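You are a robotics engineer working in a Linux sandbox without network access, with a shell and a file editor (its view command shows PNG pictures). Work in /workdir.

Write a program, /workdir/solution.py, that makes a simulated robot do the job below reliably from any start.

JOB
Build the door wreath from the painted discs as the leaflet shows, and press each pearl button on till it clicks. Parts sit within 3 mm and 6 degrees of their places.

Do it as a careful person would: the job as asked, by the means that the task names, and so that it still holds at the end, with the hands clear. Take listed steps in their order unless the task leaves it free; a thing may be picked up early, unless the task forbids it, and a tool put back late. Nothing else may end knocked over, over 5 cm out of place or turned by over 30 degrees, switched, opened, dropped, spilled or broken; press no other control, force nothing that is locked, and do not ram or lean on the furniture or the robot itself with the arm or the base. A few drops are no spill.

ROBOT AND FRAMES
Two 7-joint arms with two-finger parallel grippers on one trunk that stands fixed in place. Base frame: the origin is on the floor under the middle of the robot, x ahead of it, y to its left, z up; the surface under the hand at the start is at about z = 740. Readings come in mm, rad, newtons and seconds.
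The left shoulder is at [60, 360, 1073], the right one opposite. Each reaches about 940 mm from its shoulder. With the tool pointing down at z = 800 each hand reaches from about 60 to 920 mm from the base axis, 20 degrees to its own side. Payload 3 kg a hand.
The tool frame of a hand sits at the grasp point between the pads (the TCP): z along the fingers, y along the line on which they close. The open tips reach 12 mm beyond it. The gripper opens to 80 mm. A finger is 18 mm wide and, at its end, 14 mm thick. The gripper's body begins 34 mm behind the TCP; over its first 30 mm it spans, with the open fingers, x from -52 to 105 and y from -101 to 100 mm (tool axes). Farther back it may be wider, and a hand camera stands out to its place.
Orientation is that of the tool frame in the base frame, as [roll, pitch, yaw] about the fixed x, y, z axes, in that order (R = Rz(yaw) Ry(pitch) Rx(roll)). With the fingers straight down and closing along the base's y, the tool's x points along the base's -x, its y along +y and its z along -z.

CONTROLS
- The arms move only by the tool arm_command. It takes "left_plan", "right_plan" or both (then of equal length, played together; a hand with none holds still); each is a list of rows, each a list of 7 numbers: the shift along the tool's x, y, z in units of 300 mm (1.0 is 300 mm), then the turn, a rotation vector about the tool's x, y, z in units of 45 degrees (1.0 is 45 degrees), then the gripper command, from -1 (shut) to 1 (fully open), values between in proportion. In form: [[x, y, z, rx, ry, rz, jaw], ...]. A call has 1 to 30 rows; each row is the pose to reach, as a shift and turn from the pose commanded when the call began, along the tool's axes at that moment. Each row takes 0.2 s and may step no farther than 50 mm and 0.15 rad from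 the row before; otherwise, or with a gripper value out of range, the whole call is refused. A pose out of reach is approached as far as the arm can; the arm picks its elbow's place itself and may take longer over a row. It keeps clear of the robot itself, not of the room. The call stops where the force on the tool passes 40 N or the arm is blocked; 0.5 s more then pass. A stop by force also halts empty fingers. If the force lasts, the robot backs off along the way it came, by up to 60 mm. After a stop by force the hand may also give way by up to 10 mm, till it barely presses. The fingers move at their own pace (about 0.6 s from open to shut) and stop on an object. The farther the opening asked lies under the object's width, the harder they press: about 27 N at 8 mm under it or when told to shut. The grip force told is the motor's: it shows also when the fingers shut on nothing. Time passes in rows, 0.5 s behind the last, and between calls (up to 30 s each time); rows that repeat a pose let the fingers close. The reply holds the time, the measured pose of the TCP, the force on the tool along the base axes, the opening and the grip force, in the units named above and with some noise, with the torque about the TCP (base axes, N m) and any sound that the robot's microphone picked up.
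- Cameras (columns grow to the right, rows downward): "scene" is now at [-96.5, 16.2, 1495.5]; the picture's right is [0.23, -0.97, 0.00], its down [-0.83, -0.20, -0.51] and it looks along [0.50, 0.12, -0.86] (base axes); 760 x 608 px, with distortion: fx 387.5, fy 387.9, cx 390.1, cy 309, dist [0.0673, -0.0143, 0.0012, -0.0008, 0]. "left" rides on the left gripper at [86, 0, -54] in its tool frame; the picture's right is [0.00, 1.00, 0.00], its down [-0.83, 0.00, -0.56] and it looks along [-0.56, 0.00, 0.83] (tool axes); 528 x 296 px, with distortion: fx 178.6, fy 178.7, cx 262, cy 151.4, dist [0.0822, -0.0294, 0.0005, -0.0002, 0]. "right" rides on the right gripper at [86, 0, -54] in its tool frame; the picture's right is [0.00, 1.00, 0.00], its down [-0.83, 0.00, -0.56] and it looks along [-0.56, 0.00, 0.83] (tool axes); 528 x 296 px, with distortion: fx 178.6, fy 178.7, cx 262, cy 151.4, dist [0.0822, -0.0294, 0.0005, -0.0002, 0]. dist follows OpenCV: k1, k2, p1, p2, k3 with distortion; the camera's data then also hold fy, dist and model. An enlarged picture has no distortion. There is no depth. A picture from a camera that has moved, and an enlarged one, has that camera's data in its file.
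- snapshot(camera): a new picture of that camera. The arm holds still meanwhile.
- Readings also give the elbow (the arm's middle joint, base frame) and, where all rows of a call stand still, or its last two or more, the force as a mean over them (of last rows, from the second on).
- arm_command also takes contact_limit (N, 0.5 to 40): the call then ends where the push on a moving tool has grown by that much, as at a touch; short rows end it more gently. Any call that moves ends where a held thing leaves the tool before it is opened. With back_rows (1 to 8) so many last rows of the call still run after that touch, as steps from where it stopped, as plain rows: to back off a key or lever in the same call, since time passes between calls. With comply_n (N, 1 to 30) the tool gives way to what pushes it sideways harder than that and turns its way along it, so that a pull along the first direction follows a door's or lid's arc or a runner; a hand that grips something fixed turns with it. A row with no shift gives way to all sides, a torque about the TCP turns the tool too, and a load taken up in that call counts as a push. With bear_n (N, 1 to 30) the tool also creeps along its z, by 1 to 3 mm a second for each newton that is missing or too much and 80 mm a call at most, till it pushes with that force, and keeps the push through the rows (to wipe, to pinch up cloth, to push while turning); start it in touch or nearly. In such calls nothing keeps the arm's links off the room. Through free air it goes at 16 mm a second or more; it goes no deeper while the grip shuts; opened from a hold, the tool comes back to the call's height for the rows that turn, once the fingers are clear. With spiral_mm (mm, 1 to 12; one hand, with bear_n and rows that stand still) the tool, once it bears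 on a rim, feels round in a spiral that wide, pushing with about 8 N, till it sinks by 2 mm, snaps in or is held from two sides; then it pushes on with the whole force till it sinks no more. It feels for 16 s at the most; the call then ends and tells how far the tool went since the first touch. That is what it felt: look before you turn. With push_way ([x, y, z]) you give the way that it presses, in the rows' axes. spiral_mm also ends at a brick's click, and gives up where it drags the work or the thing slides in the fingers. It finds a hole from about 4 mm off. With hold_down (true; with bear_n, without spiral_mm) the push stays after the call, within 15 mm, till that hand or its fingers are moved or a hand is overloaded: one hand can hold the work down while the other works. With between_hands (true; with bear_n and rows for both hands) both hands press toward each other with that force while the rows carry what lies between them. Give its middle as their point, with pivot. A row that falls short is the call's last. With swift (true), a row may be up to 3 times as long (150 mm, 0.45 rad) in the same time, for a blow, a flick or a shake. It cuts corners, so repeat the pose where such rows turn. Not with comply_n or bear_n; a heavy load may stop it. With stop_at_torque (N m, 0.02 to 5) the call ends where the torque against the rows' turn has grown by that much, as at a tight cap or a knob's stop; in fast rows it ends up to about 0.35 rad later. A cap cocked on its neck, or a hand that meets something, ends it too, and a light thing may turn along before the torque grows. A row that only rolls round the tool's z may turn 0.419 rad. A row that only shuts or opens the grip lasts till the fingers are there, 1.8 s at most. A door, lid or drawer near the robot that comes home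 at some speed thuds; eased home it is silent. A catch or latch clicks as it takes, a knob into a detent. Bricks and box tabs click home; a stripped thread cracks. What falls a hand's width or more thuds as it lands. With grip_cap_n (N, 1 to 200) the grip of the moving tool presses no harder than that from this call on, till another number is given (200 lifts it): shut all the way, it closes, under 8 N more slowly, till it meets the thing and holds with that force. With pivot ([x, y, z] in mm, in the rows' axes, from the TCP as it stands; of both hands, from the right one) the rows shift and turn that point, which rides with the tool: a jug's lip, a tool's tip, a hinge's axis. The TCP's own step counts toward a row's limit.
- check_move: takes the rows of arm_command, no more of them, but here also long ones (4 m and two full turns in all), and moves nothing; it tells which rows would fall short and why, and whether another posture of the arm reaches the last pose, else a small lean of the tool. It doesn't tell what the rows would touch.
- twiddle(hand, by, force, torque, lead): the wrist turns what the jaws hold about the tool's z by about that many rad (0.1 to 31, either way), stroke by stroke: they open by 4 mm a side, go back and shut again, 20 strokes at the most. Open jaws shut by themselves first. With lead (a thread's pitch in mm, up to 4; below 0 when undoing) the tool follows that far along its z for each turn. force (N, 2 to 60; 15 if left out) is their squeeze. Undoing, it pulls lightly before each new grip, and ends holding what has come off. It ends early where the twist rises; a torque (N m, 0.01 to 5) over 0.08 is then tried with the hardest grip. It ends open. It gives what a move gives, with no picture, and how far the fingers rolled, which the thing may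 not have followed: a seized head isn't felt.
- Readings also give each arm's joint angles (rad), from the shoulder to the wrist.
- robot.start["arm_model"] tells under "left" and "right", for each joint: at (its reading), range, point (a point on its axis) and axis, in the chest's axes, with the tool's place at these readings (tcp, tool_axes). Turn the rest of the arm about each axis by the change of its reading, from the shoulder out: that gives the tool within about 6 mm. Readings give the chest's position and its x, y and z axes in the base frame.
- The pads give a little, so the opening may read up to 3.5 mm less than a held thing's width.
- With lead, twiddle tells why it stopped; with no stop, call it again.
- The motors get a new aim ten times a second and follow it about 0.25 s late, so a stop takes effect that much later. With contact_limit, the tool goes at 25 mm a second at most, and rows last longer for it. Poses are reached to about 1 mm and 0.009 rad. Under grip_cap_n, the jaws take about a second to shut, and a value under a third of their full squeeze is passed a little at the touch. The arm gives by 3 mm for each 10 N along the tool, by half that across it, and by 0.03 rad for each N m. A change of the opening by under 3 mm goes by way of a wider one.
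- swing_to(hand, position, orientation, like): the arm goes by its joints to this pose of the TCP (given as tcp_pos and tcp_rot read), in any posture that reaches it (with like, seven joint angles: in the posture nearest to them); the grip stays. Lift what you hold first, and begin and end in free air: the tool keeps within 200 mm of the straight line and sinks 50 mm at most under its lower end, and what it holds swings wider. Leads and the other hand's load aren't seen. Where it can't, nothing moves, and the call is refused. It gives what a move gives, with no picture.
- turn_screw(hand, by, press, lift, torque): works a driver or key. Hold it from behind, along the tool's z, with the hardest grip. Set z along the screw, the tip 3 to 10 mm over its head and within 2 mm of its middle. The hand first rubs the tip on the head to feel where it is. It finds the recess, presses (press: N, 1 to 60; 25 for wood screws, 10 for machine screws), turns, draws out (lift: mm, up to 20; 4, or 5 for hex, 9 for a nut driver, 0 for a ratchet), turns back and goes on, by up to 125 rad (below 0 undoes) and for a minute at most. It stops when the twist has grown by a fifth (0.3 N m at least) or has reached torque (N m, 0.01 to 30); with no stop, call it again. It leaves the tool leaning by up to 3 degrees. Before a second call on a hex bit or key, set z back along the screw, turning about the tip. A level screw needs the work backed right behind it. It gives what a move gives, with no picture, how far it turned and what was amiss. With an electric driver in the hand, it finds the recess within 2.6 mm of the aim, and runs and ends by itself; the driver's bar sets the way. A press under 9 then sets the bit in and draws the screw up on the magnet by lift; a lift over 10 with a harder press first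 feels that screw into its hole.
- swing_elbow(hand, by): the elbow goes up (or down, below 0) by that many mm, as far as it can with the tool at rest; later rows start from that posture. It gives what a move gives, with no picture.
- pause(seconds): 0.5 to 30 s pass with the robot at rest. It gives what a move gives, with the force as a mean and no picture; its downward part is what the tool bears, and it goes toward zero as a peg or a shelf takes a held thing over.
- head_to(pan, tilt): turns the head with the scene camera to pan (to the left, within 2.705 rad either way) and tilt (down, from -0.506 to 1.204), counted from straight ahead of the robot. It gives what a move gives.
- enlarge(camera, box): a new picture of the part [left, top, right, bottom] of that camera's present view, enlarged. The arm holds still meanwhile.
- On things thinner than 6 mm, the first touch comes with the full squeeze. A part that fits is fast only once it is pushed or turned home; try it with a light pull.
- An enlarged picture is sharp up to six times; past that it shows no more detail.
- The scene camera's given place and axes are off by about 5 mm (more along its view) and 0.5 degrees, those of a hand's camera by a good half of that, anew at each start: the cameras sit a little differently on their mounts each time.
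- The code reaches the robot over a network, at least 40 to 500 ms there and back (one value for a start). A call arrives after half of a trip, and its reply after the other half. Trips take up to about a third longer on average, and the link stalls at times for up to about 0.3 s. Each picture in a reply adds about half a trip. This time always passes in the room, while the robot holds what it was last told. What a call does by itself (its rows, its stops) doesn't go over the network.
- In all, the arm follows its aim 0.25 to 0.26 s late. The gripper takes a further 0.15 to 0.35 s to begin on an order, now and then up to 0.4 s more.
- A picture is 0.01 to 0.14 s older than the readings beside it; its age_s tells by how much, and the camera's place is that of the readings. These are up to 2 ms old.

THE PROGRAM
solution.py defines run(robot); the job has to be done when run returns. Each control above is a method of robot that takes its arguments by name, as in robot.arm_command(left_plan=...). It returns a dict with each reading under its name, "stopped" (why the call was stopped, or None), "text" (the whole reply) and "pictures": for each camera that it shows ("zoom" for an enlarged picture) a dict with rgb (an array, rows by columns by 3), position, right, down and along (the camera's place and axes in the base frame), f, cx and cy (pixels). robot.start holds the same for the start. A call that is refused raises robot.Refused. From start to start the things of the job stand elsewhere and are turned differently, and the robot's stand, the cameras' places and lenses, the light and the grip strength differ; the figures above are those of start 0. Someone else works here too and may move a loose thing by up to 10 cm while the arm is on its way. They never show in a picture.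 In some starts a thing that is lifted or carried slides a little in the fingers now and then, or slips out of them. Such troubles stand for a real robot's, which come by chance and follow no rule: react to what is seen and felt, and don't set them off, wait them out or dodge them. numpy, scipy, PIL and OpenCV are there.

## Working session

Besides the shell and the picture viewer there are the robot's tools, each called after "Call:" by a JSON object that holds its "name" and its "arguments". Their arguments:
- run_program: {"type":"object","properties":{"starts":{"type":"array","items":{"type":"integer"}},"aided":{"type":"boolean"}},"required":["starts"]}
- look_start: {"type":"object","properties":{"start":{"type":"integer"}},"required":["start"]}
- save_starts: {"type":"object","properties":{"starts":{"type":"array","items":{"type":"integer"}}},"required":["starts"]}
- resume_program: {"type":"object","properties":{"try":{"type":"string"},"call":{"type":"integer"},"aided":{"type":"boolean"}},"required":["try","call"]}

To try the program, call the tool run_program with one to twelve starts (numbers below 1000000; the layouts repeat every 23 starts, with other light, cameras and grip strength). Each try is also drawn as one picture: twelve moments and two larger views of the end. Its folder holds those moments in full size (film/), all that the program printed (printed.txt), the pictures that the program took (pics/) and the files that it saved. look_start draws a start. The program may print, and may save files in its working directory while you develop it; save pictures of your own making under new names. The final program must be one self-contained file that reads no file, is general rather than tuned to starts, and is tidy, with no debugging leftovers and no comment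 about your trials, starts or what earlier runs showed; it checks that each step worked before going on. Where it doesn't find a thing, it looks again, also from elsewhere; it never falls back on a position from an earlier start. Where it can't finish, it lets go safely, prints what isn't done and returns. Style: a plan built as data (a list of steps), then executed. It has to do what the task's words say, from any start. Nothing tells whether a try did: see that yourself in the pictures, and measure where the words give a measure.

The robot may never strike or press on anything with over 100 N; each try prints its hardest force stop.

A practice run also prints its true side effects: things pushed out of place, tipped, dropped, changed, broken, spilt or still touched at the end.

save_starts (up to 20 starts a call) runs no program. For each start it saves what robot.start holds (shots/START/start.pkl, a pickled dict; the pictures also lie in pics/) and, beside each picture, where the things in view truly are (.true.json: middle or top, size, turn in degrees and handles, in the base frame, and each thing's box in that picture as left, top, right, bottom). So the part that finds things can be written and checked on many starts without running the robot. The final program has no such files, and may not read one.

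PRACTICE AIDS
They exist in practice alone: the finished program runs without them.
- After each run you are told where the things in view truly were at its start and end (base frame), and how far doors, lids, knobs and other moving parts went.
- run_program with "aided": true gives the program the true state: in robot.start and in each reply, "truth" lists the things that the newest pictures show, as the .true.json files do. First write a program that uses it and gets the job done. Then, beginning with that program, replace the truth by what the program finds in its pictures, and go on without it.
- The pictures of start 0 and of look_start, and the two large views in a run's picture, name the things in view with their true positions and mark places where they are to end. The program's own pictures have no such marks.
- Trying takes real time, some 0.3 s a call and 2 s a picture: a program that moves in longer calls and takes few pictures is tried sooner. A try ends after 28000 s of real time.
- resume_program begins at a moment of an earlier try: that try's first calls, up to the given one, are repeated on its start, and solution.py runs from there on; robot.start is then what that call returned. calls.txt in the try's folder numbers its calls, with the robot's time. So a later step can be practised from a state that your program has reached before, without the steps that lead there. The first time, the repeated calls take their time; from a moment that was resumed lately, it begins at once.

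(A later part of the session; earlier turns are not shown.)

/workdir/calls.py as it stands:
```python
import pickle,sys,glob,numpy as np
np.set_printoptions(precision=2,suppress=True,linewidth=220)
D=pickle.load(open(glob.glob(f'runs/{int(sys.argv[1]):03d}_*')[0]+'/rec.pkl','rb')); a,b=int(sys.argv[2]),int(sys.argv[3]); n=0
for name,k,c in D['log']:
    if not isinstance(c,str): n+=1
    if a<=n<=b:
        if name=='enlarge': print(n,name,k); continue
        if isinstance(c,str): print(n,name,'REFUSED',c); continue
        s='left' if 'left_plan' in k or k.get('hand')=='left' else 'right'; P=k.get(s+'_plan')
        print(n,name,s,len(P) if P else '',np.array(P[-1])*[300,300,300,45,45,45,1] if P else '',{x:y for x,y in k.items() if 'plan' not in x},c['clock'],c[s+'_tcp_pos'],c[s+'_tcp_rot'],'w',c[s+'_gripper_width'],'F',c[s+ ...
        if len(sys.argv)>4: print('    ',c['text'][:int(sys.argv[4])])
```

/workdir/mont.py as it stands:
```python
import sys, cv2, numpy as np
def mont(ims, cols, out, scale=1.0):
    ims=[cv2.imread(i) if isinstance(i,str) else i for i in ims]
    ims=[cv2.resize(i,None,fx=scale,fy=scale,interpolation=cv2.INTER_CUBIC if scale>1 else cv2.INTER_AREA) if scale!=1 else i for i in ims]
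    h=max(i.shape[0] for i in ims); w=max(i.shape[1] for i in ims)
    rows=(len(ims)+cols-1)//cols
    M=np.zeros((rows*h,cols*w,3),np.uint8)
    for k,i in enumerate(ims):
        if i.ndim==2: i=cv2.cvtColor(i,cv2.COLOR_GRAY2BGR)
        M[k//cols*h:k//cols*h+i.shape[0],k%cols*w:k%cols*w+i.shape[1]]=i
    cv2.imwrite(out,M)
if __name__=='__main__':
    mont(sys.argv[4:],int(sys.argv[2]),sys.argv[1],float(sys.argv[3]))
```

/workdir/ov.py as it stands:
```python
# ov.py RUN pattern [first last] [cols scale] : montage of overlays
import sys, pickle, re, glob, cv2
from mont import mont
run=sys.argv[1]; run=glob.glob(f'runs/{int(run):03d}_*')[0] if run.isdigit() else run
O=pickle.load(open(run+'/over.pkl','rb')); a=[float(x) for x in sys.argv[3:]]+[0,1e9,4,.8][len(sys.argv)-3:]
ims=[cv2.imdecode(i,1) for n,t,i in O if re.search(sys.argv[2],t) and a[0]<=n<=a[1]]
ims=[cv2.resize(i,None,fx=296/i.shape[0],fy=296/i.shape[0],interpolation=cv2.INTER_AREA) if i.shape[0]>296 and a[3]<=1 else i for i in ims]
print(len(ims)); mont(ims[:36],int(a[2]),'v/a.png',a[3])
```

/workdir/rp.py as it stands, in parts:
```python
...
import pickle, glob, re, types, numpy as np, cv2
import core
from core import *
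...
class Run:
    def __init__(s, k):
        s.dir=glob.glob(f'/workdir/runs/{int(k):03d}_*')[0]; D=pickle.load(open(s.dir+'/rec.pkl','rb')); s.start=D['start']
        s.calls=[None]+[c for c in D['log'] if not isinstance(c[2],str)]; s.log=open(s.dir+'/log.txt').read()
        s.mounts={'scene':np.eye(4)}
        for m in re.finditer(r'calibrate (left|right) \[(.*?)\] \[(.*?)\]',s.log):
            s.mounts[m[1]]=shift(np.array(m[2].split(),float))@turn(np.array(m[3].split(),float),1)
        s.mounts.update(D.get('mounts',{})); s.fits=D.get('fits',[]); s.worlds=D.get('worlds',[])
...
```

```bash
cd /workdir; grep -v -E 'sightings|hue|fixture|calibrate|find_ring' runs/011_start0/log.txt | cut -c1-215
```

```text
[0 0s] survey 
[82 70s]    survey missing [] (15.1 cpu)
[82 70s]    choose short spacer at [605.8 345.3 746. ] tilt 0: left direct True cost 11.7 width 21.8 play 2.5 tool [607.1 344.6 756.7 -30.   -7.  -12.1] (0.2 cpu)
[84 87s]    measure short spacer left 1 [606.2 345.3 746. ] tilt 0 fit 0.75 TRUE short spacer err [ 0.2 -0.7  0. ] tilt 0
[84 87s]    choose short spacer at [606.2 345.3 746. ] tilt 0: left direct True cost 11.5 width 21.8 play 2.5 tool [607.5 344.6 756.7 -30.   -7.  -12.1] (0.2 cpu)
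[89 94s]    confirm short spacer moved [-0.3  0.2  0. ] turn 0.0 fit 0.77
[94 100s]    touch left -0.7 off [ 0.4  0.  -0.7] limit 6 force [-0.3, 0.1, 0.3] (0.0 cpu)
[97 104s]    pick width 20.8 held [4.2 0.  9.3] lean 14 (0.1 cpu)
[102 111s]    check_peg  moved [ 1.1  0.1 -0. ] turn 0.0 fit 0.75
[103 111s]    check_grip short spacer was [4.2 0.  9.3] moved [-0.9  0.4  0.2] turned [-0.   0.2  0. ] fit 0.79 w 20.8 TRUE moved [-0.9 -0.2 -0.8] tilt 0 (0)
[103 111s] slide_on left [ 362.6  241.2  769.9 -127.   -11.3    8.6]
[109 120s]    touch left 0.7 off [-0.3 -0.8  0.7] limit 4 force [-0.1, -0.3, 0.2] (0.0 cpu)
[112 122s]    check_seat short spacer moved [-0.1 -1.1  0.3] turn 0.3 fit 0.57
[112 122s] >>> done: picture 2, short spacer at 150 degrees from the hanger
[112 122s]    choose short spacer at [427.6 726.8 746. ] tilt 0: left direct True cost 5.1 width 21.8 play 5.5 tool [427.6 726.8 754.   90.   -0.   -0. ] (0.4 cpu)
[115 130s]    measure short spacer left 1 [427.7 727.7 746. ] tilt 0 fit 0.76 TRUE short spacer err [-0.3 -1.3  0. ] tilt 0
[115 130s]    choose short spacer at [427.7 727.7 746. ] tilt 0: left direct True cost 2.4 width 21.8 play 5.5 tool [427.7 727.7 754.   90.   -0.   -0. ] (0.3 cpu)
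[117 133s]    confirm short spacer moved [0.2 0.2 0. ] turn 0.0 fit 0.78
[119 136s]    touch left -0.3 off [-0.   0.2 -0.3] limit 6 force [0.7, -0.2, -0.2] (0.0 cpu)
[122 140s]    pick width 21.2 held [0.2 0.  7.8] lean 0 (0.1 cpu)
[124 144s]    check_peg  moved [-0.6 -0.1  0. ] turn 0.0 fit 0.81
[125 144s]    check_grip short spacer was [0.2 0.  7.8] moved [-0.8 -0.2  0.9] turned [ 0. -1.  0.] fit 0.81 w 21.2 TRUE moved [-0.5  0.   0.4] tilt 0 (1)
[125 144s] slide_on left [533.  242.8 767.6  34.3   0.   -0.2]
[131 150s]    touch left 34.2 off [ 0.9 -0.4 34.2] limit 4 force [0.0, 0.1, 0.1] (0.0 cpu)
[132 152s]    touch left 32.6 off [-0.3 -0.2 32.6] limit 6 force [0.4, -0.2, 0.4] (0.0 cpu)
[135 156s]    check_peg  moved [ 0.7 -0.6 -0. ] turn 0.0 fit 0.82
[136 156s]    check_grip short spacer was [0.2 0.  7.8] moved [-0.3 -0.2  0. ] turned [0.  0.4 0. ] fit 0.79 w 21.2 TRUE moved [-0.6 -0.2  0.4] tilt 0 (0)
[136 156s] slide_on left [533.7 242.  767.6 -25.7  -0.2  -0.1]
[142 161s]    touch left 33.0 off [-0.2  0.5 33. ] limit 4 force [-0.3, 0.5, -0.1] (0.0 cpu)
[143 164s]    touch left 1.1 off [-0.2 -0.9  1.1] limit 6 force [0.7, -0.2, 1.5] (0.0 cpu)
[146 167s]    check_seat short spacer moved [ 0.  -1.2  0.9] turn 0.3 fit 0.58
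[146 167s] >>> done: picture 2, short spacer at 30 degrees from the hanger
[146 167s]    choose short spacer at [312.2 422.1 760.1] tilt 90: left direct False cost 56.4 width 21.8 play 5.5 tool [317.6 416.6 770.1 -45.5  39.9  39.3] (0.2 cpu)
[148 170s]    measure short spacer left 1 [309.1 430.5 755.2] tilt 0 fit 0.69 TRUE short spacer err [ 0.1 -0.5  0.2] tilt 0
[152 177s]    measure short spacer left 2 [309.1 430.5 755.2] tilt 0 fit 0.77 TRUE short spacer err [ 0.1 -0.5  0.2] tilt 0
[152 177s]    choose short spacer at [309.1 430.5 755.2] tilt 0: left direct True cost 8.8 width 21.8 play 5.5 tool [ 309.   430.4  766.  -135.   -14.8   14.8] (0.2 cpu)
[154 180s]    confirm short spacer moved [ 0.8  0.7 -0. ] turn 0.0 fit 0.84
[159 186s]    touch left -0.5 off [-0.7 -0.5 -0.5] limit 6 force [-0.2, 0.0, 0.4] (0.0 cpu)
[162 190s]    pick width 19.7 held [ 4.7 -0.   9.4] lean 21 (0.1 cpu)
[164 193s]    check_peg  moved [ 0.2 -0.5 -0. ] turn 0.0 fit 0.70
[165 193s]    check_grip short spacer was [ 4.7 -0.   9.4] moved [-7.8 -0.  -7.7] turned [-0.1 30.7  0.1] fit 0.58 w 19.7 TRUE moved [-0.4 -0.5 -0.2] tilt 0 (31)
[165 193s] put_down left
[167 200s]    touch left 6.6 off [-0.7  0.9  6.6] limit 3 force [-0.6, -0.3, 0.2] (0.0 cpu)
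[169 202s]    put_down [697.1 -81.3 754.3] tool [ 697.8  -81.7  792.2 -138.1   31.9  -35.7] (0.1 cpu)
[169 202s]    choose short spacer at [697.1 -81.3 754.3] tilt 99: left direct False cost 52.9 width 21.8 play 5.5 tool [ 692.6  -85.2  759.5 -138.9   32.2  -36.9] (0.4 cpu)
[171 205s]    measure short spacer left 1 [703.  -77.  750.9] tilt 90 fit 0.64 TRUE short spacer err [ 1.  -0.   0.9] tilt 90
[174 214s]    measure short spacer left 2 [702.8 -77.1 750.9] tilt 90 fit 0.70 TRUE short spacer err [ 0.8 -0.1  0.9] tilt 90
[174 214s]    choose short spacer at [702.8 -77.1 750.9] tilt 90: left direct False cost 51.2 width 21.8 play 5.5 tool [697.3 -81.9 758.8  41.2  13.8 -15.8] (0.1 cpu)
[176 217s]    confirm short spacer moved [-1.2 -1.3 -0. ] turn 0.0 fit 0.62
[181 223s]    touch left 0.2 off [-0.7  0.6  0.2] limit 6 force [0.1, -0.8, -0.2] (0.0 cpu)
[184 227s]    pick width 19.6 held [-4.1 -0.  10.2] lean 69 (0.1 cpu)
[184 227s] put_down left
[186 234s]    touch left 5.6 off [-0.6 -0.2  5.6] limit 3 force [1.2, -0.1, 0.3] (0.0 cpu)
[188 237s]    put_down [ 696.8 -215.9  746. ] tool [ 696.1 -210.4  794.4  104.6  -52.2  -13.7] (0.1 cpu)
[188 237s]    choose short spacer at [ 696.8 -215.9  746. ] tilt 0: right direct True cost 2.9 width 21.8 play 5.5 tool [ 696.8 -215.9  754.   -15.     0.    -0. ] (0.6 cpu)
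[201 258s]    measure short spacer right 1 [ 697.2 -216.1  746. ] tilt 0 fit 0.79 TRUE short spacer err [-0.8  0.9  0. ] tilt 0
[201 258s]    choose short spacer at [ 697.2 -216.1  746. ] tilt 0: right direct True cost 1.7 width 21.8 play 5.5 tool [ 697.2 -216.1  754.   -90.     0.    -0. ] (0.5 cpu)
[203 261s]    confirm short spacer moved [ 0.2 -0.1  0. ] turn 0.0 fit 0.78
[208 267s]    touch left 0.1 off [ 0.1 -0.1  0.1] limit 6 force [0.1, 0.2, 1.1] (0.0 cpu)
[211 270s]    pick width 21.0 held [0.3 0.  8.3] lean 0 (0.1 cpu)
[213 274s]    check_peg  moved [-0.6  1.  -0. ] turn 0.0 fit 0.86
[214 274s]    check_grip short spacer was [0.3 0.  8.3] moved [-0.1  0.3 -0.8] turned [ 0.1  0.2 -0. ] fit 0.74 w 21.0 TRUE moved [-0.7 -0.3  0. ] tilt 1 (0)
[214 274s] slide_on right [448.7  95.3 768.1 -29.7  -0.    0.4]
[220 283s]    touch left 1.2 off [0.6 0.3 1.2] limit 4 force [-0.4, 0.4, -0.4] (0.0 cpu)
[223 286s]    check_seat short spacer moved [0.2 1.2 1.3] turn 0.3 fit 0.62
[223 286s] >>> done: picture 2, short spacer at -90 degrees from the hanger
[223 286s]    choose red disc at [558.4 568.6 756.2] tilt 0: left direct True cost 2.7 width 26.8 play 5.5 tool [558.4 568.6 764.9   0.    0.    0. ] (0.5 cpu)
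[226 293s]    measure red disc left 1 [558.4 570.7 756.2] tilt 0 fit 0.91 TRUE red flower disc err [-0.6  0.7  0.2] tilt 0
[226 293s]    choose red disc at [558.4 570.7 756.2] tilt 0: left direct True cost 2.5 width 26.8 play 5.5 tool [558.4 570.7 764.9 -60.    0.   -0. ] (0.4 cpu)
[228 295s]    confirm red disc moved [ 0.2 -1.1 -0. ] turn 0.0 fit 0.48
[233 301s]    touch left 0.0 off [ 0.1 -0.8  0. ] limit 6 force [0.9, -0.3, 0.1] (0.0 cpu)
[236 305s]    pick width 25.9 held [ 0.3 -0.   8.4] lean 0 (0.1 cpu)
[238 309s]    check_peg  moved [ 1.8 -1.   0. ] turn 0.0 fit 0.86
[239 309s]    check_grip red disc was [ 0.3 -0.   8.4] moved [-0.6 -0.1  1.2] turned [-0.1 -0.1  0. ] fit 0.81 w 25.9 TRUE moved [-0.2  0.3 -0.1] tilt 0 (0)
[239 309s] slide_on left [365.  241.6 782.4 -31.8   0.    0.4]
[245 317s]    touch left 0.4 off [0.2 0.1 0.4] limit 4 force [1.2, 0.0, -0.4] (0.0 cpu)
[248 320s]    check_seat red disc moved [ 0.  -0.1 -0.7] turn 0.2 fit 0.79
[248 320s] >>> done: picture 3, red disc at 150 degrees from the hanger
[248 320s]    choose pink disc at [455.3 438.6 756.2] tilt 0: left direct True cost 1.8 width 26.8 play 5.5 tool [455.3 438.6 764.9  -0.    0.    0. ] (0.5 cpu)
[250 322s]    measure pink disc left 1 [455.4 440.3 756.2] tilt 0 fit 0.89 TRUE pink flower disc err [-0.6  0.3  0.2] tilt 0
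[250 322s]    choose pink disc at [455.4 440.3 756.2] tilt 0: left direct True cost 1.9 width 26.8 play 5.5 tool [455.4 440.3 764.9 -45.    0.   -0. ] (0.5 cpu)
[252 325s]    confirm pink disc moved [ 0.3 -0.9 -0. ] turn 0.0 fit 0.54
[257 331s]    touch left -0.3 off [-0.  -0.3 -0.3] limit 6 force [0.6, 0.7, 0.2] (0.0 cpu)
[260 335s]    pick width 25.9 held [0.2 0.  8.6] lean 0 (0.1 cpu)
[262 338s]    check_peg  moved [-0.1 -0.1 -0. ] turn 0.0 fit 0.86
[263 338s]    check_grip pink disc was [0.2 0.  8.6] moved [ 0.1 -0.1  1.3] turned [ 0.1 -0.2 -0. ] fit 0.81 w 25.9 TRUE moved [ 0.3 -0.7  0.1] tilt 0 (1)
[263 338s] slide_on left [535.1 241.3 782.7 -55.3   0.3   0.2]
[269 345s]    touch left 0.4 off [-0.7 -0.5  0.4] limit 4 force [0.4, -0.1, -0.1] (0.0 cpu)
[272 348s]    check_seat pink disc moved [-0.  -0.5 -0.8] turn 0.3 fit 0.78
[272 348s] >>> done: picture 3, pink disc at 30 degrees from the hanger
[272 348s]    choose violet disc at [352.4 568.  756.2] tilt 0: left direct True cost 3.7 width 26.8 play 5.5 tool [352.4 568.  764.9   0.    0.   -0. ] (0.4 cpu)
[274 352s]    measure violet disc left 1 [352.3 569.3 756.2] tilt 0 fit 0.91 TRUE violet flower disc err [-0.7 -0.7  0.2] tilt 0
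[274 352s]    choose violet disc at [352.3 569.3 756.2] tilt 0: left direct True cost 2.9 width 26.8 play 5.5 tool [352.3 569.3 764.9  -0.    0.    0. ] (0.4 cpu)
[276 354s]    confirm violet disc moved [ 1.   0.1 -0. ] turn 0.0 fit 0.55
[281 360s]    touch left -0.2 off [ 0.9  0.3 -0.2] limit 6 force [0.4, 0.3, -0.8] (0.0 cpu)
[284 364s]    pick width 26.2 held [1.  0.  8.6] lean 0 (0.1 cpu)
[287 372s]    check_peg  moved [-0.5  0.2 -0. ] turn 0.0 fit 0.83
[288 372s]    check_grip violet disc was [1.  0.  8.6] moved [-0.4  0.2  2.8] turned [ 0.1 -0.2  0. ] fit 0.80 w 26.1 TRUE moved [-0.5  0.2  1.5] tilt 0 (0)
[288 372s] slide_on left [449.4  94.  784.2 -89.    0.2  -0. ]
[294 380s]    touch left 0.3 off [ 0.5 -0.3  0.3] limit 4 force [0.6, 0.2, 0.5] (0.0 cpu)
[297 383s]    check_seat violet disc moved [ 0.6  0.1 -0.4] turn 0.3 fit 0.72
[297 383s] >>> done: picture 3, violet disc at -90 degrees from the hanger
[297 383s]    choose tall spacer at [ 455.4 -192.2  763.2] tilt 0: left direct True cost 2.2 width 21.8 play 5.5 tool [ 455.4 -192.2  775.2  -90.     0.    -0. ] (1.9 cpu)
[299 388s]    measure tall spacer left 1 [ 456.4 -193.4  763.2] tilt 0 fit 0.83 TRUE tall spacer err [ 0.4 -0.4  0.2] tilt 0
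[299 388s]    choose tall spacer at [ 456.4 -193.4  763.2] tilt 0: left direct True cost 1.6 width 21.8 play 5.5 tool [ 456.4 -193.4  775.2 -135.    -0.    -0. ] (1.0 cpu)
[301 390s]    confirm tall spacer moved [ 0.1  0.5 -0. ] turn 0.0 fit 0.82
[306 397s]    touch left 0.7 off [-0.3 -0.6  0.7] limit 6 force [0.3, -1.2, 0.4] (0.0 cpu)
[309 401s]    pick width 21.6 held [ 0.6  0.  12.7] lean 0 (0.1 cpu)
[311 404s]    check_peg  moved [0.4 0.1 0. ] turn 0.0 fit 0.79
[312 404s]    check_grip tall spacer was [ 0.6  0.  12.7] moved [-0.5 -0.   0.1] turned [-0.1 -0.5  0. ] fit 0.78 w 21.3 TRUE moved [-0.3  0.2 -0.2] tilt 0 (0)
[312 404s] slide_on left [365.1 143.  780.5 -74.5   0.2  -0. ]
[318 413s]    touch left 1.3 off [0.2 0.4 1.3] limit 4 force [-0.4, -0.1, 0.3] (0.0 cpu)
[321 416s]    check_seat tall spacer moved [0.2 1.1 0.7] turn 0.4 fit 0.52
[321 416s] >>> done: picture 4, tall spacer at -150 degrees from the hanger
[321 416s]    choose tall spacer at [ 335.4 -335.4  754. ] tilt 0: left direct True cost 3.3 width 21.8 play 5.5 tool [ 335.4 -335.4  766.     0.    -0.    -0. ] (1.0 cpu)
[323 420s]    measure tall spacer left 1 [ 335.4 -337.   754. ] tilt 0 fit 0.73 TRUE tall spacer err [-0.6 -0.   0. ] tilt 0
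[323 420s]    choose tall spacer at [ 335.4 -337.   754. ] tilt 0: left direct True cost 2.2 width 21.8 play 5.5 tool [ 335.4 -337.   766.     0.     0.     0. ] (0.6 cpu)
[325 423s]    confirm tall spacer moved [-0.3  0.1 -0. ] turn 0.0 fit 0.73
[330 430s]    touch left -0.5 off [-0.6  0.4 -0.5] limit 6 force [-0.6, 0.7, 0.5] (0.0 cpu)
[333 433s]    pick width 19.9 held [-0.6  0.  11.6] lean 0 (0.1 cpu)
[336 439s]    check_peg  moved [ 0.6 -0.4 -0. ] turn 0.0 fit 0.85
[337 439s]    check_grip tall spacer was [-0.6  0.  11.6] moved [-0.5 -0.7  0.2] turned [ 0.1 -0.1  0. ] fit 0.75 w 19.9 TRUE moved [-1.2 -0.5 -0.1] tilt 0 (0)
[337 439s] slide_on left [449.8 290.2 779.4  11.    0.    0.3]
[343 445s]    touch left 49.2 off [-0.2  0.5 49.2] limit 4 force [0.7, 0.3, 0.5] (0.0 cpu)
[344 450s]    touch left 1.0 off [ 0.4 -0.5  1. ] limit 6 force [-0.2, 0.2, 1.8] (0.0 cpu)
[347 453s]    check_seat tall spacer moved [-0.6 -1.   1.4] turn 0.0 fit 0.60
[347 453s] >>> done: picture 4, tall spacer at 90 degrees from the hanger
[347 453s]    choose tall spacer at [348.2  24.7 750.9] tilt 90: left direct False cost 56.4 width 21.8 play 5.5 tool [348.7  14.5 758.4 -87.5  35.    1.5] (0.4 cpu)
[349 456s]    measure tall spacer left 1 [348.4  24.6 750.9] tilt 90 fit 0.68 TRUE tall spacer err [-0.6 -0.4  0.9] tilt 90
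[351 460s]    measure tall spacer left 2 [349.4  24.8 750.9] tilt 90 fit 0.72 TRUE tall spacer err [ 0.4 -0.2  0.9] tilt 90
[351 460s]    choose tall spacer at [349.4  24.8 750.9] tilt 90: left direct False cost 55.5 width 21.8 play 5.5 tool [349.8  14.7 758.4 -87.7  35.    1.4] (0.2 cpu)
[353 464s]    confirm tall spacer moved [-0.3 -0.2 -0. ] turn 0.0 fit 0.73
[358 470s]    touch left 0.6 off [-0.3  0.4  0.6] limit 6 force [0.7, 0.0, -1.0] (0.0 cpu)
[361 474s]    pick width 19.7 held [ 3.3  0.  12.2] lean 55 (0.1 cpu)
[361 474s] put_down left
[363 481s]    touch left 3.5 off [0.3 0.5 3.5] limit 3 force [0.5, -0.2, -0.4] (0.0 cpu)
[365 484s]    put_down [683.1 -81.7 750.9] tool [ 674.5  -86.4  794.2 -150.3   16.5  -28.6] (0.2 cpu)
[365 484s]    choose tall spacer at [683.1 -81.7 750.9] tilt 88: left direct False cost 51.1 width 21.8 play 5.5 tool [ 673.6  -87.2  757.1 -150.3   20.8  -36.5] (0.4 cpu)
[367 486s]    measure tall spacer left 1 [683.7 -82.4 750.9] tilt 90 fit 0.67 TRUE tall spacer err [ 0.7 -0.4  0.9] tilt 90
[369 491s]    measure tall spacer left 2 [683.7 -82.4 750.9] tilt 90 fit 0.71 TRUE tall spacer err [ 0.7 -0.4  0.9] tilt 90
[369 491s]    choose tall spacer at [683.7 -82.4 750.9] tilt 90: left direct False cost 51.6 width 21.8 play 5.5 tool [675.7 -87.  759.6  29.7  13.9 -24.3] (0.3 cpu)
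[372 498s]    confirm tall spacer moved [-1.6 -0.5 -0. ] turn 0.0 fit 0.64
[377 505s]    touch left 0.9 off [-0.3  0.1  0.9] limit 6 force [0.3, -0.2, -0.2] (0.0 cpu)
[380 509s]    pick width 19.8 held [-4.3 -0.  12. ] lean 62 (0.1 cpu)
[380 509s] put_down left
[383 519s]    touch left 5.2 off [0.2 0.3 5.2] limit 3 force [-0.1, -0.4, 0.1] (0.0 cpu)
[385 522s]    put_down [712.6 -82.  754. ] tool [ 705.4  -85.4  799.9 -150.1   30.3  -52. ] (0.2 cpu)
[385 522s]    choose tall spacer at [712.6 -82.  754. ] tilt 0: right direct True cost 3.7 width 21.8 play 5.5 tool [712.6 -82.  766.   90.    0.   -0. ] (1.2 cpu)
[391 536s]    measure tall spacer right 1 [712.6 -80.6 754. ] tilt 0 fit 0.75 TRUE tall spacer err [-0.4  1.4  0. ] tilt 178
[391 536s]    choose tall spacer at [712.6 -80.6 754. ] tilt 0: right direct True cost 2.5 width 21.8 play 5.5 tool [712.2 -81.3 760.5  60.    6.1  -3.5] (0.7 cpu)
[393 539s]    confirm tall spacer moved [-0.   0.2  0. ] turn 0.0 fit 0.73
[398 546s]    touch left 0.0 off [-0.  0.  0.] limit 6 force [-0.6, 0.0, 0.0] (0.0 cpu)
[401 550s]    pick width 21.5 held [0.1 0.  6.6] lean 7 (0.1 cpu)
[404 555s]    check_peg  moved [-1.   0.1  0. ] turn 0.0 fit 0.86
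[405 555s]    check_grip tall spacer was [0.1 0.  6.6] moved [ 0.1  0.5 -0.2] turned [-0.1  0.1  0. ] fit 0.77 w 21.5 TRUE moved [1.1 0.1 0.2] tilt 180 (0)
[405 555s] slide_on right [534.4 142.8 774.4  92.2   7.    0.2]
[411 564s]    touch left 1.0 off [0.2 0.1 1. ] limit 4 force [0.7, -0.3, -0.3] (0.0 cpu)
[414 567s]    check_seat tall spacer moved [-0.2 -0.8  1.3] turn 0.7 fit 0.63
[414 567s] >>> done: picture 4, tall spacer at -30 degrees from the hanger
[414 567s]    choose white disc at [ 558.3 -189.3  756.2] tilt 0: right direct True cost 2.0 width 26.8 play 5.5 tool [ 558.3 -189.3  764.9   15.    -0.    -0. ] (1.0 cpu)
[416 571s]    measure white disc right 1 [ 558.6 -189.1  756.2] tilt 0 fit 0.90 TRUE white flower disc err [-0.4  0.9  0.2] tilt 0
[416 571s]    choose white disc at [ 558.6 -189.1  756.2] tilt 0: right direct True cost 1.7 width 26.8 play 5.5 tool [ 558.6 -189.1  764.9   90.     0.     0. ] (0.5 cpu)
[418 573s]    confirm white disc moved [ 0.1 -0.  -0. ] turn 0.0 fit 0.86
[423 579s]    touch left 0.6 off [-0.   0.2  0.6] limit 6 force [-0.2, -0.1, 0.5] (0.0 cpu)
[426 583s]    pick width 24.6 held [ 0.1 -0.   9.2] lean 0 (0.1 cpu)
[428 586s]    check_peg  moved [0.3 1.7 0. ] turn 0.0 fit 0.90
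[429 586s]    check_grip white disc was [ 0.1 -0.   9.2] moved [ 1.   1.  -0.1] turned [-0.5 -0.1 -0. ] fit 0.71 w 24.6 TRUE moved [ 1.   0.6 -0.4] tilt 0 (1)
[429 586s] slide_on right [366.3 144.6 797.9  19.1  -0.7   0.1]
[435 594s]    touch left 1.5 off [ 0.4 -0.4  1.5] limit 4 force [-0.1, -0.3, 2.3] (0.0 cpu)
[438 597s]    check_seat white disc moved [ 0.1 -0.5  0. ] turn 0.0 fit 0.80
[438 597s] >>> done: picture 5, white disc at -150 degrees from the hanger
[438 597s]    choose blue disc at [455.3 -59.7 756.2] tilt 0: right direct True cost 2.4 width 26.8 play 5.5 tool [455.3 -59.7 764.9   0.   -0.    0. ] (1.1 cpu)
[440 600s]    measure blue disc right 1 [455.2 -59.  756.2] tilt 0 fit 0.92 TRUE blue flower disc err [-0.8  1.   0.2] tilt 0
[440 600s]    choose blue disc at [455.2 -59.  756.2] tilt 0: right direct True cost 1.9 width 26.8 play 5.5 tool [455.2 -59.  764.9  45.    0.    0. ] (0.6 cpu)
[442 603s]    confirm blue disc moved [ 0.2 -0.3 -0. ] turn 0.0 fit 0.84
[447 608s]    touch left -0.3 off [-0.1  0.4 -0.3] limit 6 force [-0.8, 0.6, -1.2] (0.0 cpu)
[450 612s]    pick width 25.4 held [0.1 0.  8.3] lean 0 (0.1 cpu)
[452 616s]    check_peg  moved [ 1.9 -1.3  0. ] turn 0.0 fit 0.87
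[453 616s]    check_grip blue disc was [0.1 0.  8.3] moved [0.3 0.6 0.3] turned [-0.3 -0.1  0. ] fit 0.73 w 25.4 TRUE moved [-0.3  0.   0.1] tilt 0 (0)
[453 616s] slide_on right [451.8 290.2 797.4 -12.4  -0.1   0. ]
[459 623s]    touch left 1.5 off [0.  0.4 1.5] limit 4 force [-0.3, -0.2, 1.3] (0.0 cpu)
[462 626s]    check_seat blue disc moved [-0.2  0.4 -0.2] turn 0.1 fit 0.80
[462 626s] >>> done: picture 5, blue disc at 90 degrees from the hanger
[462 626s]    choose yellow disc at [ 352.4 -189.2  756.2] tilt 0: left direct True cost 3.4 width 26.8 play 5.5 tool [ 352.4 -189.2  764.9    0.    -0.     0. ] (1.0 cpu)
[468 640s]    measure yellow disc left 1 [ 353.  -190.1  756.2] tilt 0 fit 0.84 TRUE yellow flower disc err [ 0.  -0.1  0.2] tilt 0
[468 640s]    choose yellow disc at [ 353.  -190.1  756.2] tilt 0: left direct True cost 1.7 width 26.8 play 5.5 tool [ 353.  -190.1  764.9   15.    -0.    -0. ] (0.6 cpu)
[470 642s]    confirm yellow disc moved [-0.1 -0.4 -0. ] turn 0.0 fit 0.63
[475 648s]    touch left -0.3 off [ 0.5 -0.  -0.3] limit 6 force [0.3, 0.1, 0.9] (0.0 cpu)
[478 652s]    pick width 26.1 held [0.4 0.  8.2] lean 0 (0.1 cpu)
[483 658s]    check_peg  moved [-1.  -1.7 -0. ] turn 0.0 fit 0.79
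[484 658s]    check_grip yellow disc was [0.4 0.  8.2] moved [-0.4  0.   1.1] turned [-0.1 -0.3  0. ] fit 0.77 w 26.1 TRUE moved [-0.5  0.  -0.2] tilt 0 (0)
[484 658s] slide_on left [535.5 142.2 798.1 -47.3   0.5   0.2]
[490 666s]    touch left 0.3 off [-0.2  0.2  0.3] limit 4 force [-1.0, -0.2, 0.0] (0.0 cpu)
[493 669s]    check_seat yellow disc moved [-0.2 -0.1 -1. ] turn 0.2 fit 0.75
[493 669s] >>> done: picture 5, yellow disc at -30 degrees from the hanger
[493 669s]    choose pearl button at [307.6 -58.5 750.5] tilt 14: None (0.1 cpu)
[496 676s]    measure pearl button right 1 [292.7 -68.6 751.6] tilt 66 fit 0.36 true?
[501 684s]    measure pearl button right 1 [299.9 -64.7 758.6] tilt 108 fit 0.37 true?
[501 684s] >>> picture 6, pearl button at 150 degrees from the hanger: the pearl button is not where it was seen
[501 684s] survey 
[524 689s]    survey missing [] (11.2 cpu)
[524 689s]    choose pearl button at [265.2 304.5 750.8] tilt 29: right direct True cost 8.1 width 18 play 5.5 tool [265.2 304.5 757.   38.3   4.3  -5.5] (0.4 cpu)
[534 719s] >>> picture 6, pearl button at 150 degrees from the hanger: the right hand did not arrive: the arm fell short
[534 719s] survey 
[562 730s]    survey missing [] (11.1 cpu)
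[562 730s]    choose pearl button at [265.2 304.4 750.8] tilt 29: right direct True cost 7.9 width 18 play 5.5 tool [265.2 304.4 757.   38.3   4.3  -5.5] (0.4 cpu)
[567 754s]    measure pearl button right 1 [266.2 307.1 748. ] tilt 0 fit 0.86 true?
[569 758s]    measure pearl button right 2 [265.5 307.2 748. ] tilt 0 fit 0.72 true?
[569 758s]    choose pearl button at [265.5 307.2 748. ] tilt 0: right direct True cost 1.1 width 18 play 5.5 tool [265.5 307.2 754.  105.   -0.    0. ] (0.6 cpu)
[571 761s]    confirm pearl button moved [-0.2 -0.1 -0. ] turn 0.0 fit 0.81
[576 767s]    touch left 0.1 off [-0.6  0.3  0.1] limit 6 force [-0.8, -2.0, -1.0] (0.0 cpu)
[579 771s]    pick width 16.7 held [ 0.3 -0.   6.1] lean 0 (0.1 cpu)
[581 773s]    check_peg  moved [ 0.1  0.8 -0. ] turn 0.0 fit 0.61
[582 773s]    check_grip pearl button was [ 0.3 -0.   6.1] moved [-0.3  0.1 -0.1] turned [-0.   6.6 -0. ] fit 0.72 w 16.7 
[582 773s] slide_on right [366.1 241.5 793.7 113.5   6.    2.5]
[588 780s]    touch left 2.5 off [0.3 0.4 2.6] limit 4 force [-0.3, -0.3, 1.1] (0.0 cpu)
[589 781s] HEARD heard: snap
[589 781s]    touch left 5.8 off [0.3 0.9 5.8] limit 15 force [-2.8, -4.1, 12.1] (0.0 cpu)
[592 784s]    check_seat pearl button moved [ 0.9 -1.   4.4] turn 0.0 fit 0.37
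[594 788s]    check_seat pearl button moved [ 0. -1.  8.] turn 0.0 fit 0.47
[597 792s]    check_seat pearl button moved [1.2 1.3 4.1] turn 0.1 fit 0.37
[597 792s] >>> picture 6, pearl button at 150 degrees from the hanger: the right hand found no way
[597 792s] survey 
[653 850s]    survey missing [] (18.2 cpu)
[653 850s]    choose pearl button at [274.7  17.9 751.6] tilt 30: right direct True cost 8.2 width 18 play 5.5 tool [274.1  17.9 756.1  -0.4  -0.1 -14. ] (0.9 cpu)
[658 861s]    measure pearl button right 1 [276.1  19.3 748. ] tilt 0 fit 0.85 true?
[663 869s]    measure pearl button right 2 [275.2  19.1 748. ] tilt 0 fit 0.73 true?
[663 869s]    choose pearl button at [275.2  19.1 748. ] tilt 0: right direct True cost 1.8 width 18 play 5.5 tool [275.2  19.1 754.  105.    0.   -0. ] (0.5 cpu)
[665 872s]    confirm pearl button moved [-0.   0.4 -0. ] turn 0.0 fit 0.83
[670 878s]    touch left 0.4 off [-0.  -0.   0.4] limit 6 force [0.7, 0.6, -0.5] (0.0 cpu)
[673 882s]    pick width 17.2 held [-0.1  0.   6.4] lean 0 (0.1 cpu)
[675 885s]    check_peg  moved [ 3.7 -2.  -0. ] turn 0.0 fit 0.32
[675 885s] >>> picture 6, pearl button at 150 degrees from the hanger: the peg is not where it was seen
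[676 886s] put_down right
[678 893s]    touch left 3.6 off [-0.1 -0.1  3.6] limit 3 force [0.4, -0.3, 0.0] (0.0 cpu)
[680 896s]    put_down [397.8 -52.3 757.2] tool [398.3 -52.6 798.4 119.9  -0.1  -0.1] (0.2 cpu)
[680 896s] survey 
[704 918s]    survey missing [] (12.5 cpu)
[704 918s]    choose pearl button at [396.8 -53.  760.9] tilt 34: left direct True cost 8.0 width 18 play 5.5 tool [393.9 -52.8 767.2  -4.9   0.    0. ] (0.5 cpu)
[706 922s]    measure pearl button left 1 [398.7 -54.  757.2] tilt 0 fit 0.77 true?
[711 930s]    measure pearl button left 2 [399.  -53.8 757.2] tilt 0 fit 0.77 true?
[711 930s]    choose pearl button at [399.  -53.8 757.2] tilt 0: left direct True cost 2.3 width 18 play 5.5 tool [399.  -53.8 763.2 -60.    0.   -0. ] (0.6 cpu)
[713 933s]    confirm pearl button moved [-0. -0. -0.] turn 0.0 fit 0.75
[718 939s]    touch left 0.2 off [-0.2 -0.3  0.2] limit 6 force [0.2, -0.1, 0.7] (0.0 cpu)
[721 942s]    pick width 17.2 held [-0.2 -0.   5.6] lean 0 (0.1 cpu)
[723 945s]    check_peg  moved [-4.   2.3  0. ] turn 0.0 fit 0.36
[723 945s] >>> picture 6, pearl button at 150 degrees from the hanger: the peg is not where it was seen
[724 946s] put_down left
[726 953s]    touch left 4.4 off [-0.1 -0.   4.4] limit 3 force [-0.8, 0.9, 1.1] (0.0 cpu)
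[728 956s]    put_down [397.7 -52.2 757.2] tool [ 397.5  -52.2  797.5 -149.6    0.1    0. ] (0.5 cpu)
[730 962s] >>> NOT DONE: picture 6, pearl button at 150 degrees from the hanger
[730 962s] >>> NOT DONE: picture 6, pearl button at 30 degrees from the hanger
[730 962s] >>> NOT DONE: picture 6, pearl button at -90 degrees from the hanger
[730 962s] >>> NOT DONE: picture 6, pearl button at -150 degrees from the hanger
[730 962s] >>> NOT DONE: picture 6, pearl button at 90 degrees from the hanger
[730 962s] >>> NOT DONE: picture 6, pearl button at -30 degrees from the hanger
[730 962s] >>> NOT DONE: picture 7, butterfly at -60 degrees from the hanger
[730 962s] >>> NOT DONE: picture 7, bow at 180 degrees from the hanger
```

```bash
cd /workdir; python3 ov.py 011_start0 xx 2>/dev/null; sed -i 's#run=glob.glob(f.runs/{int(run):03d}_\*.)\[0\] if run.isdigit() else run#run=find(run)#; s#^from mont import mont#from mont import mont, find#' ov.py; cat >> mont.py <<'E'
def find(key):
    import glob
    a=str(key).split('.'); return glob.glob('/workdir/runs/%03d_start%s'%(int(a[0]),a[1] if len(a)>1 else '*'))[0]
E
sed -i "s#glob.glob(f'runs/{int(sys.argv\[1\]):03d}_\*')\[0\]#find(sys.argv[1])#; s#^import pickle,sys,glob,numpy as np#import pickle,sys,glob,numpy as np\nfrom mont import find#" calls.py
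sed -i "s#glob.glob(f'/workdir/runs/{int(k):03d}_\*')\[0\]#find(k)#; s#^import core#import core\nfrom mont import mont, find#" rp.py
python3 ov.py 11.0 '^165|(measure|check|confirm).*pearl|^(581|675|723) |^(4[0-9]|5[0-9]|6[0-9]|7[0-9]) sightings pearl' 0 600 5 0.72
```

```text
17
```

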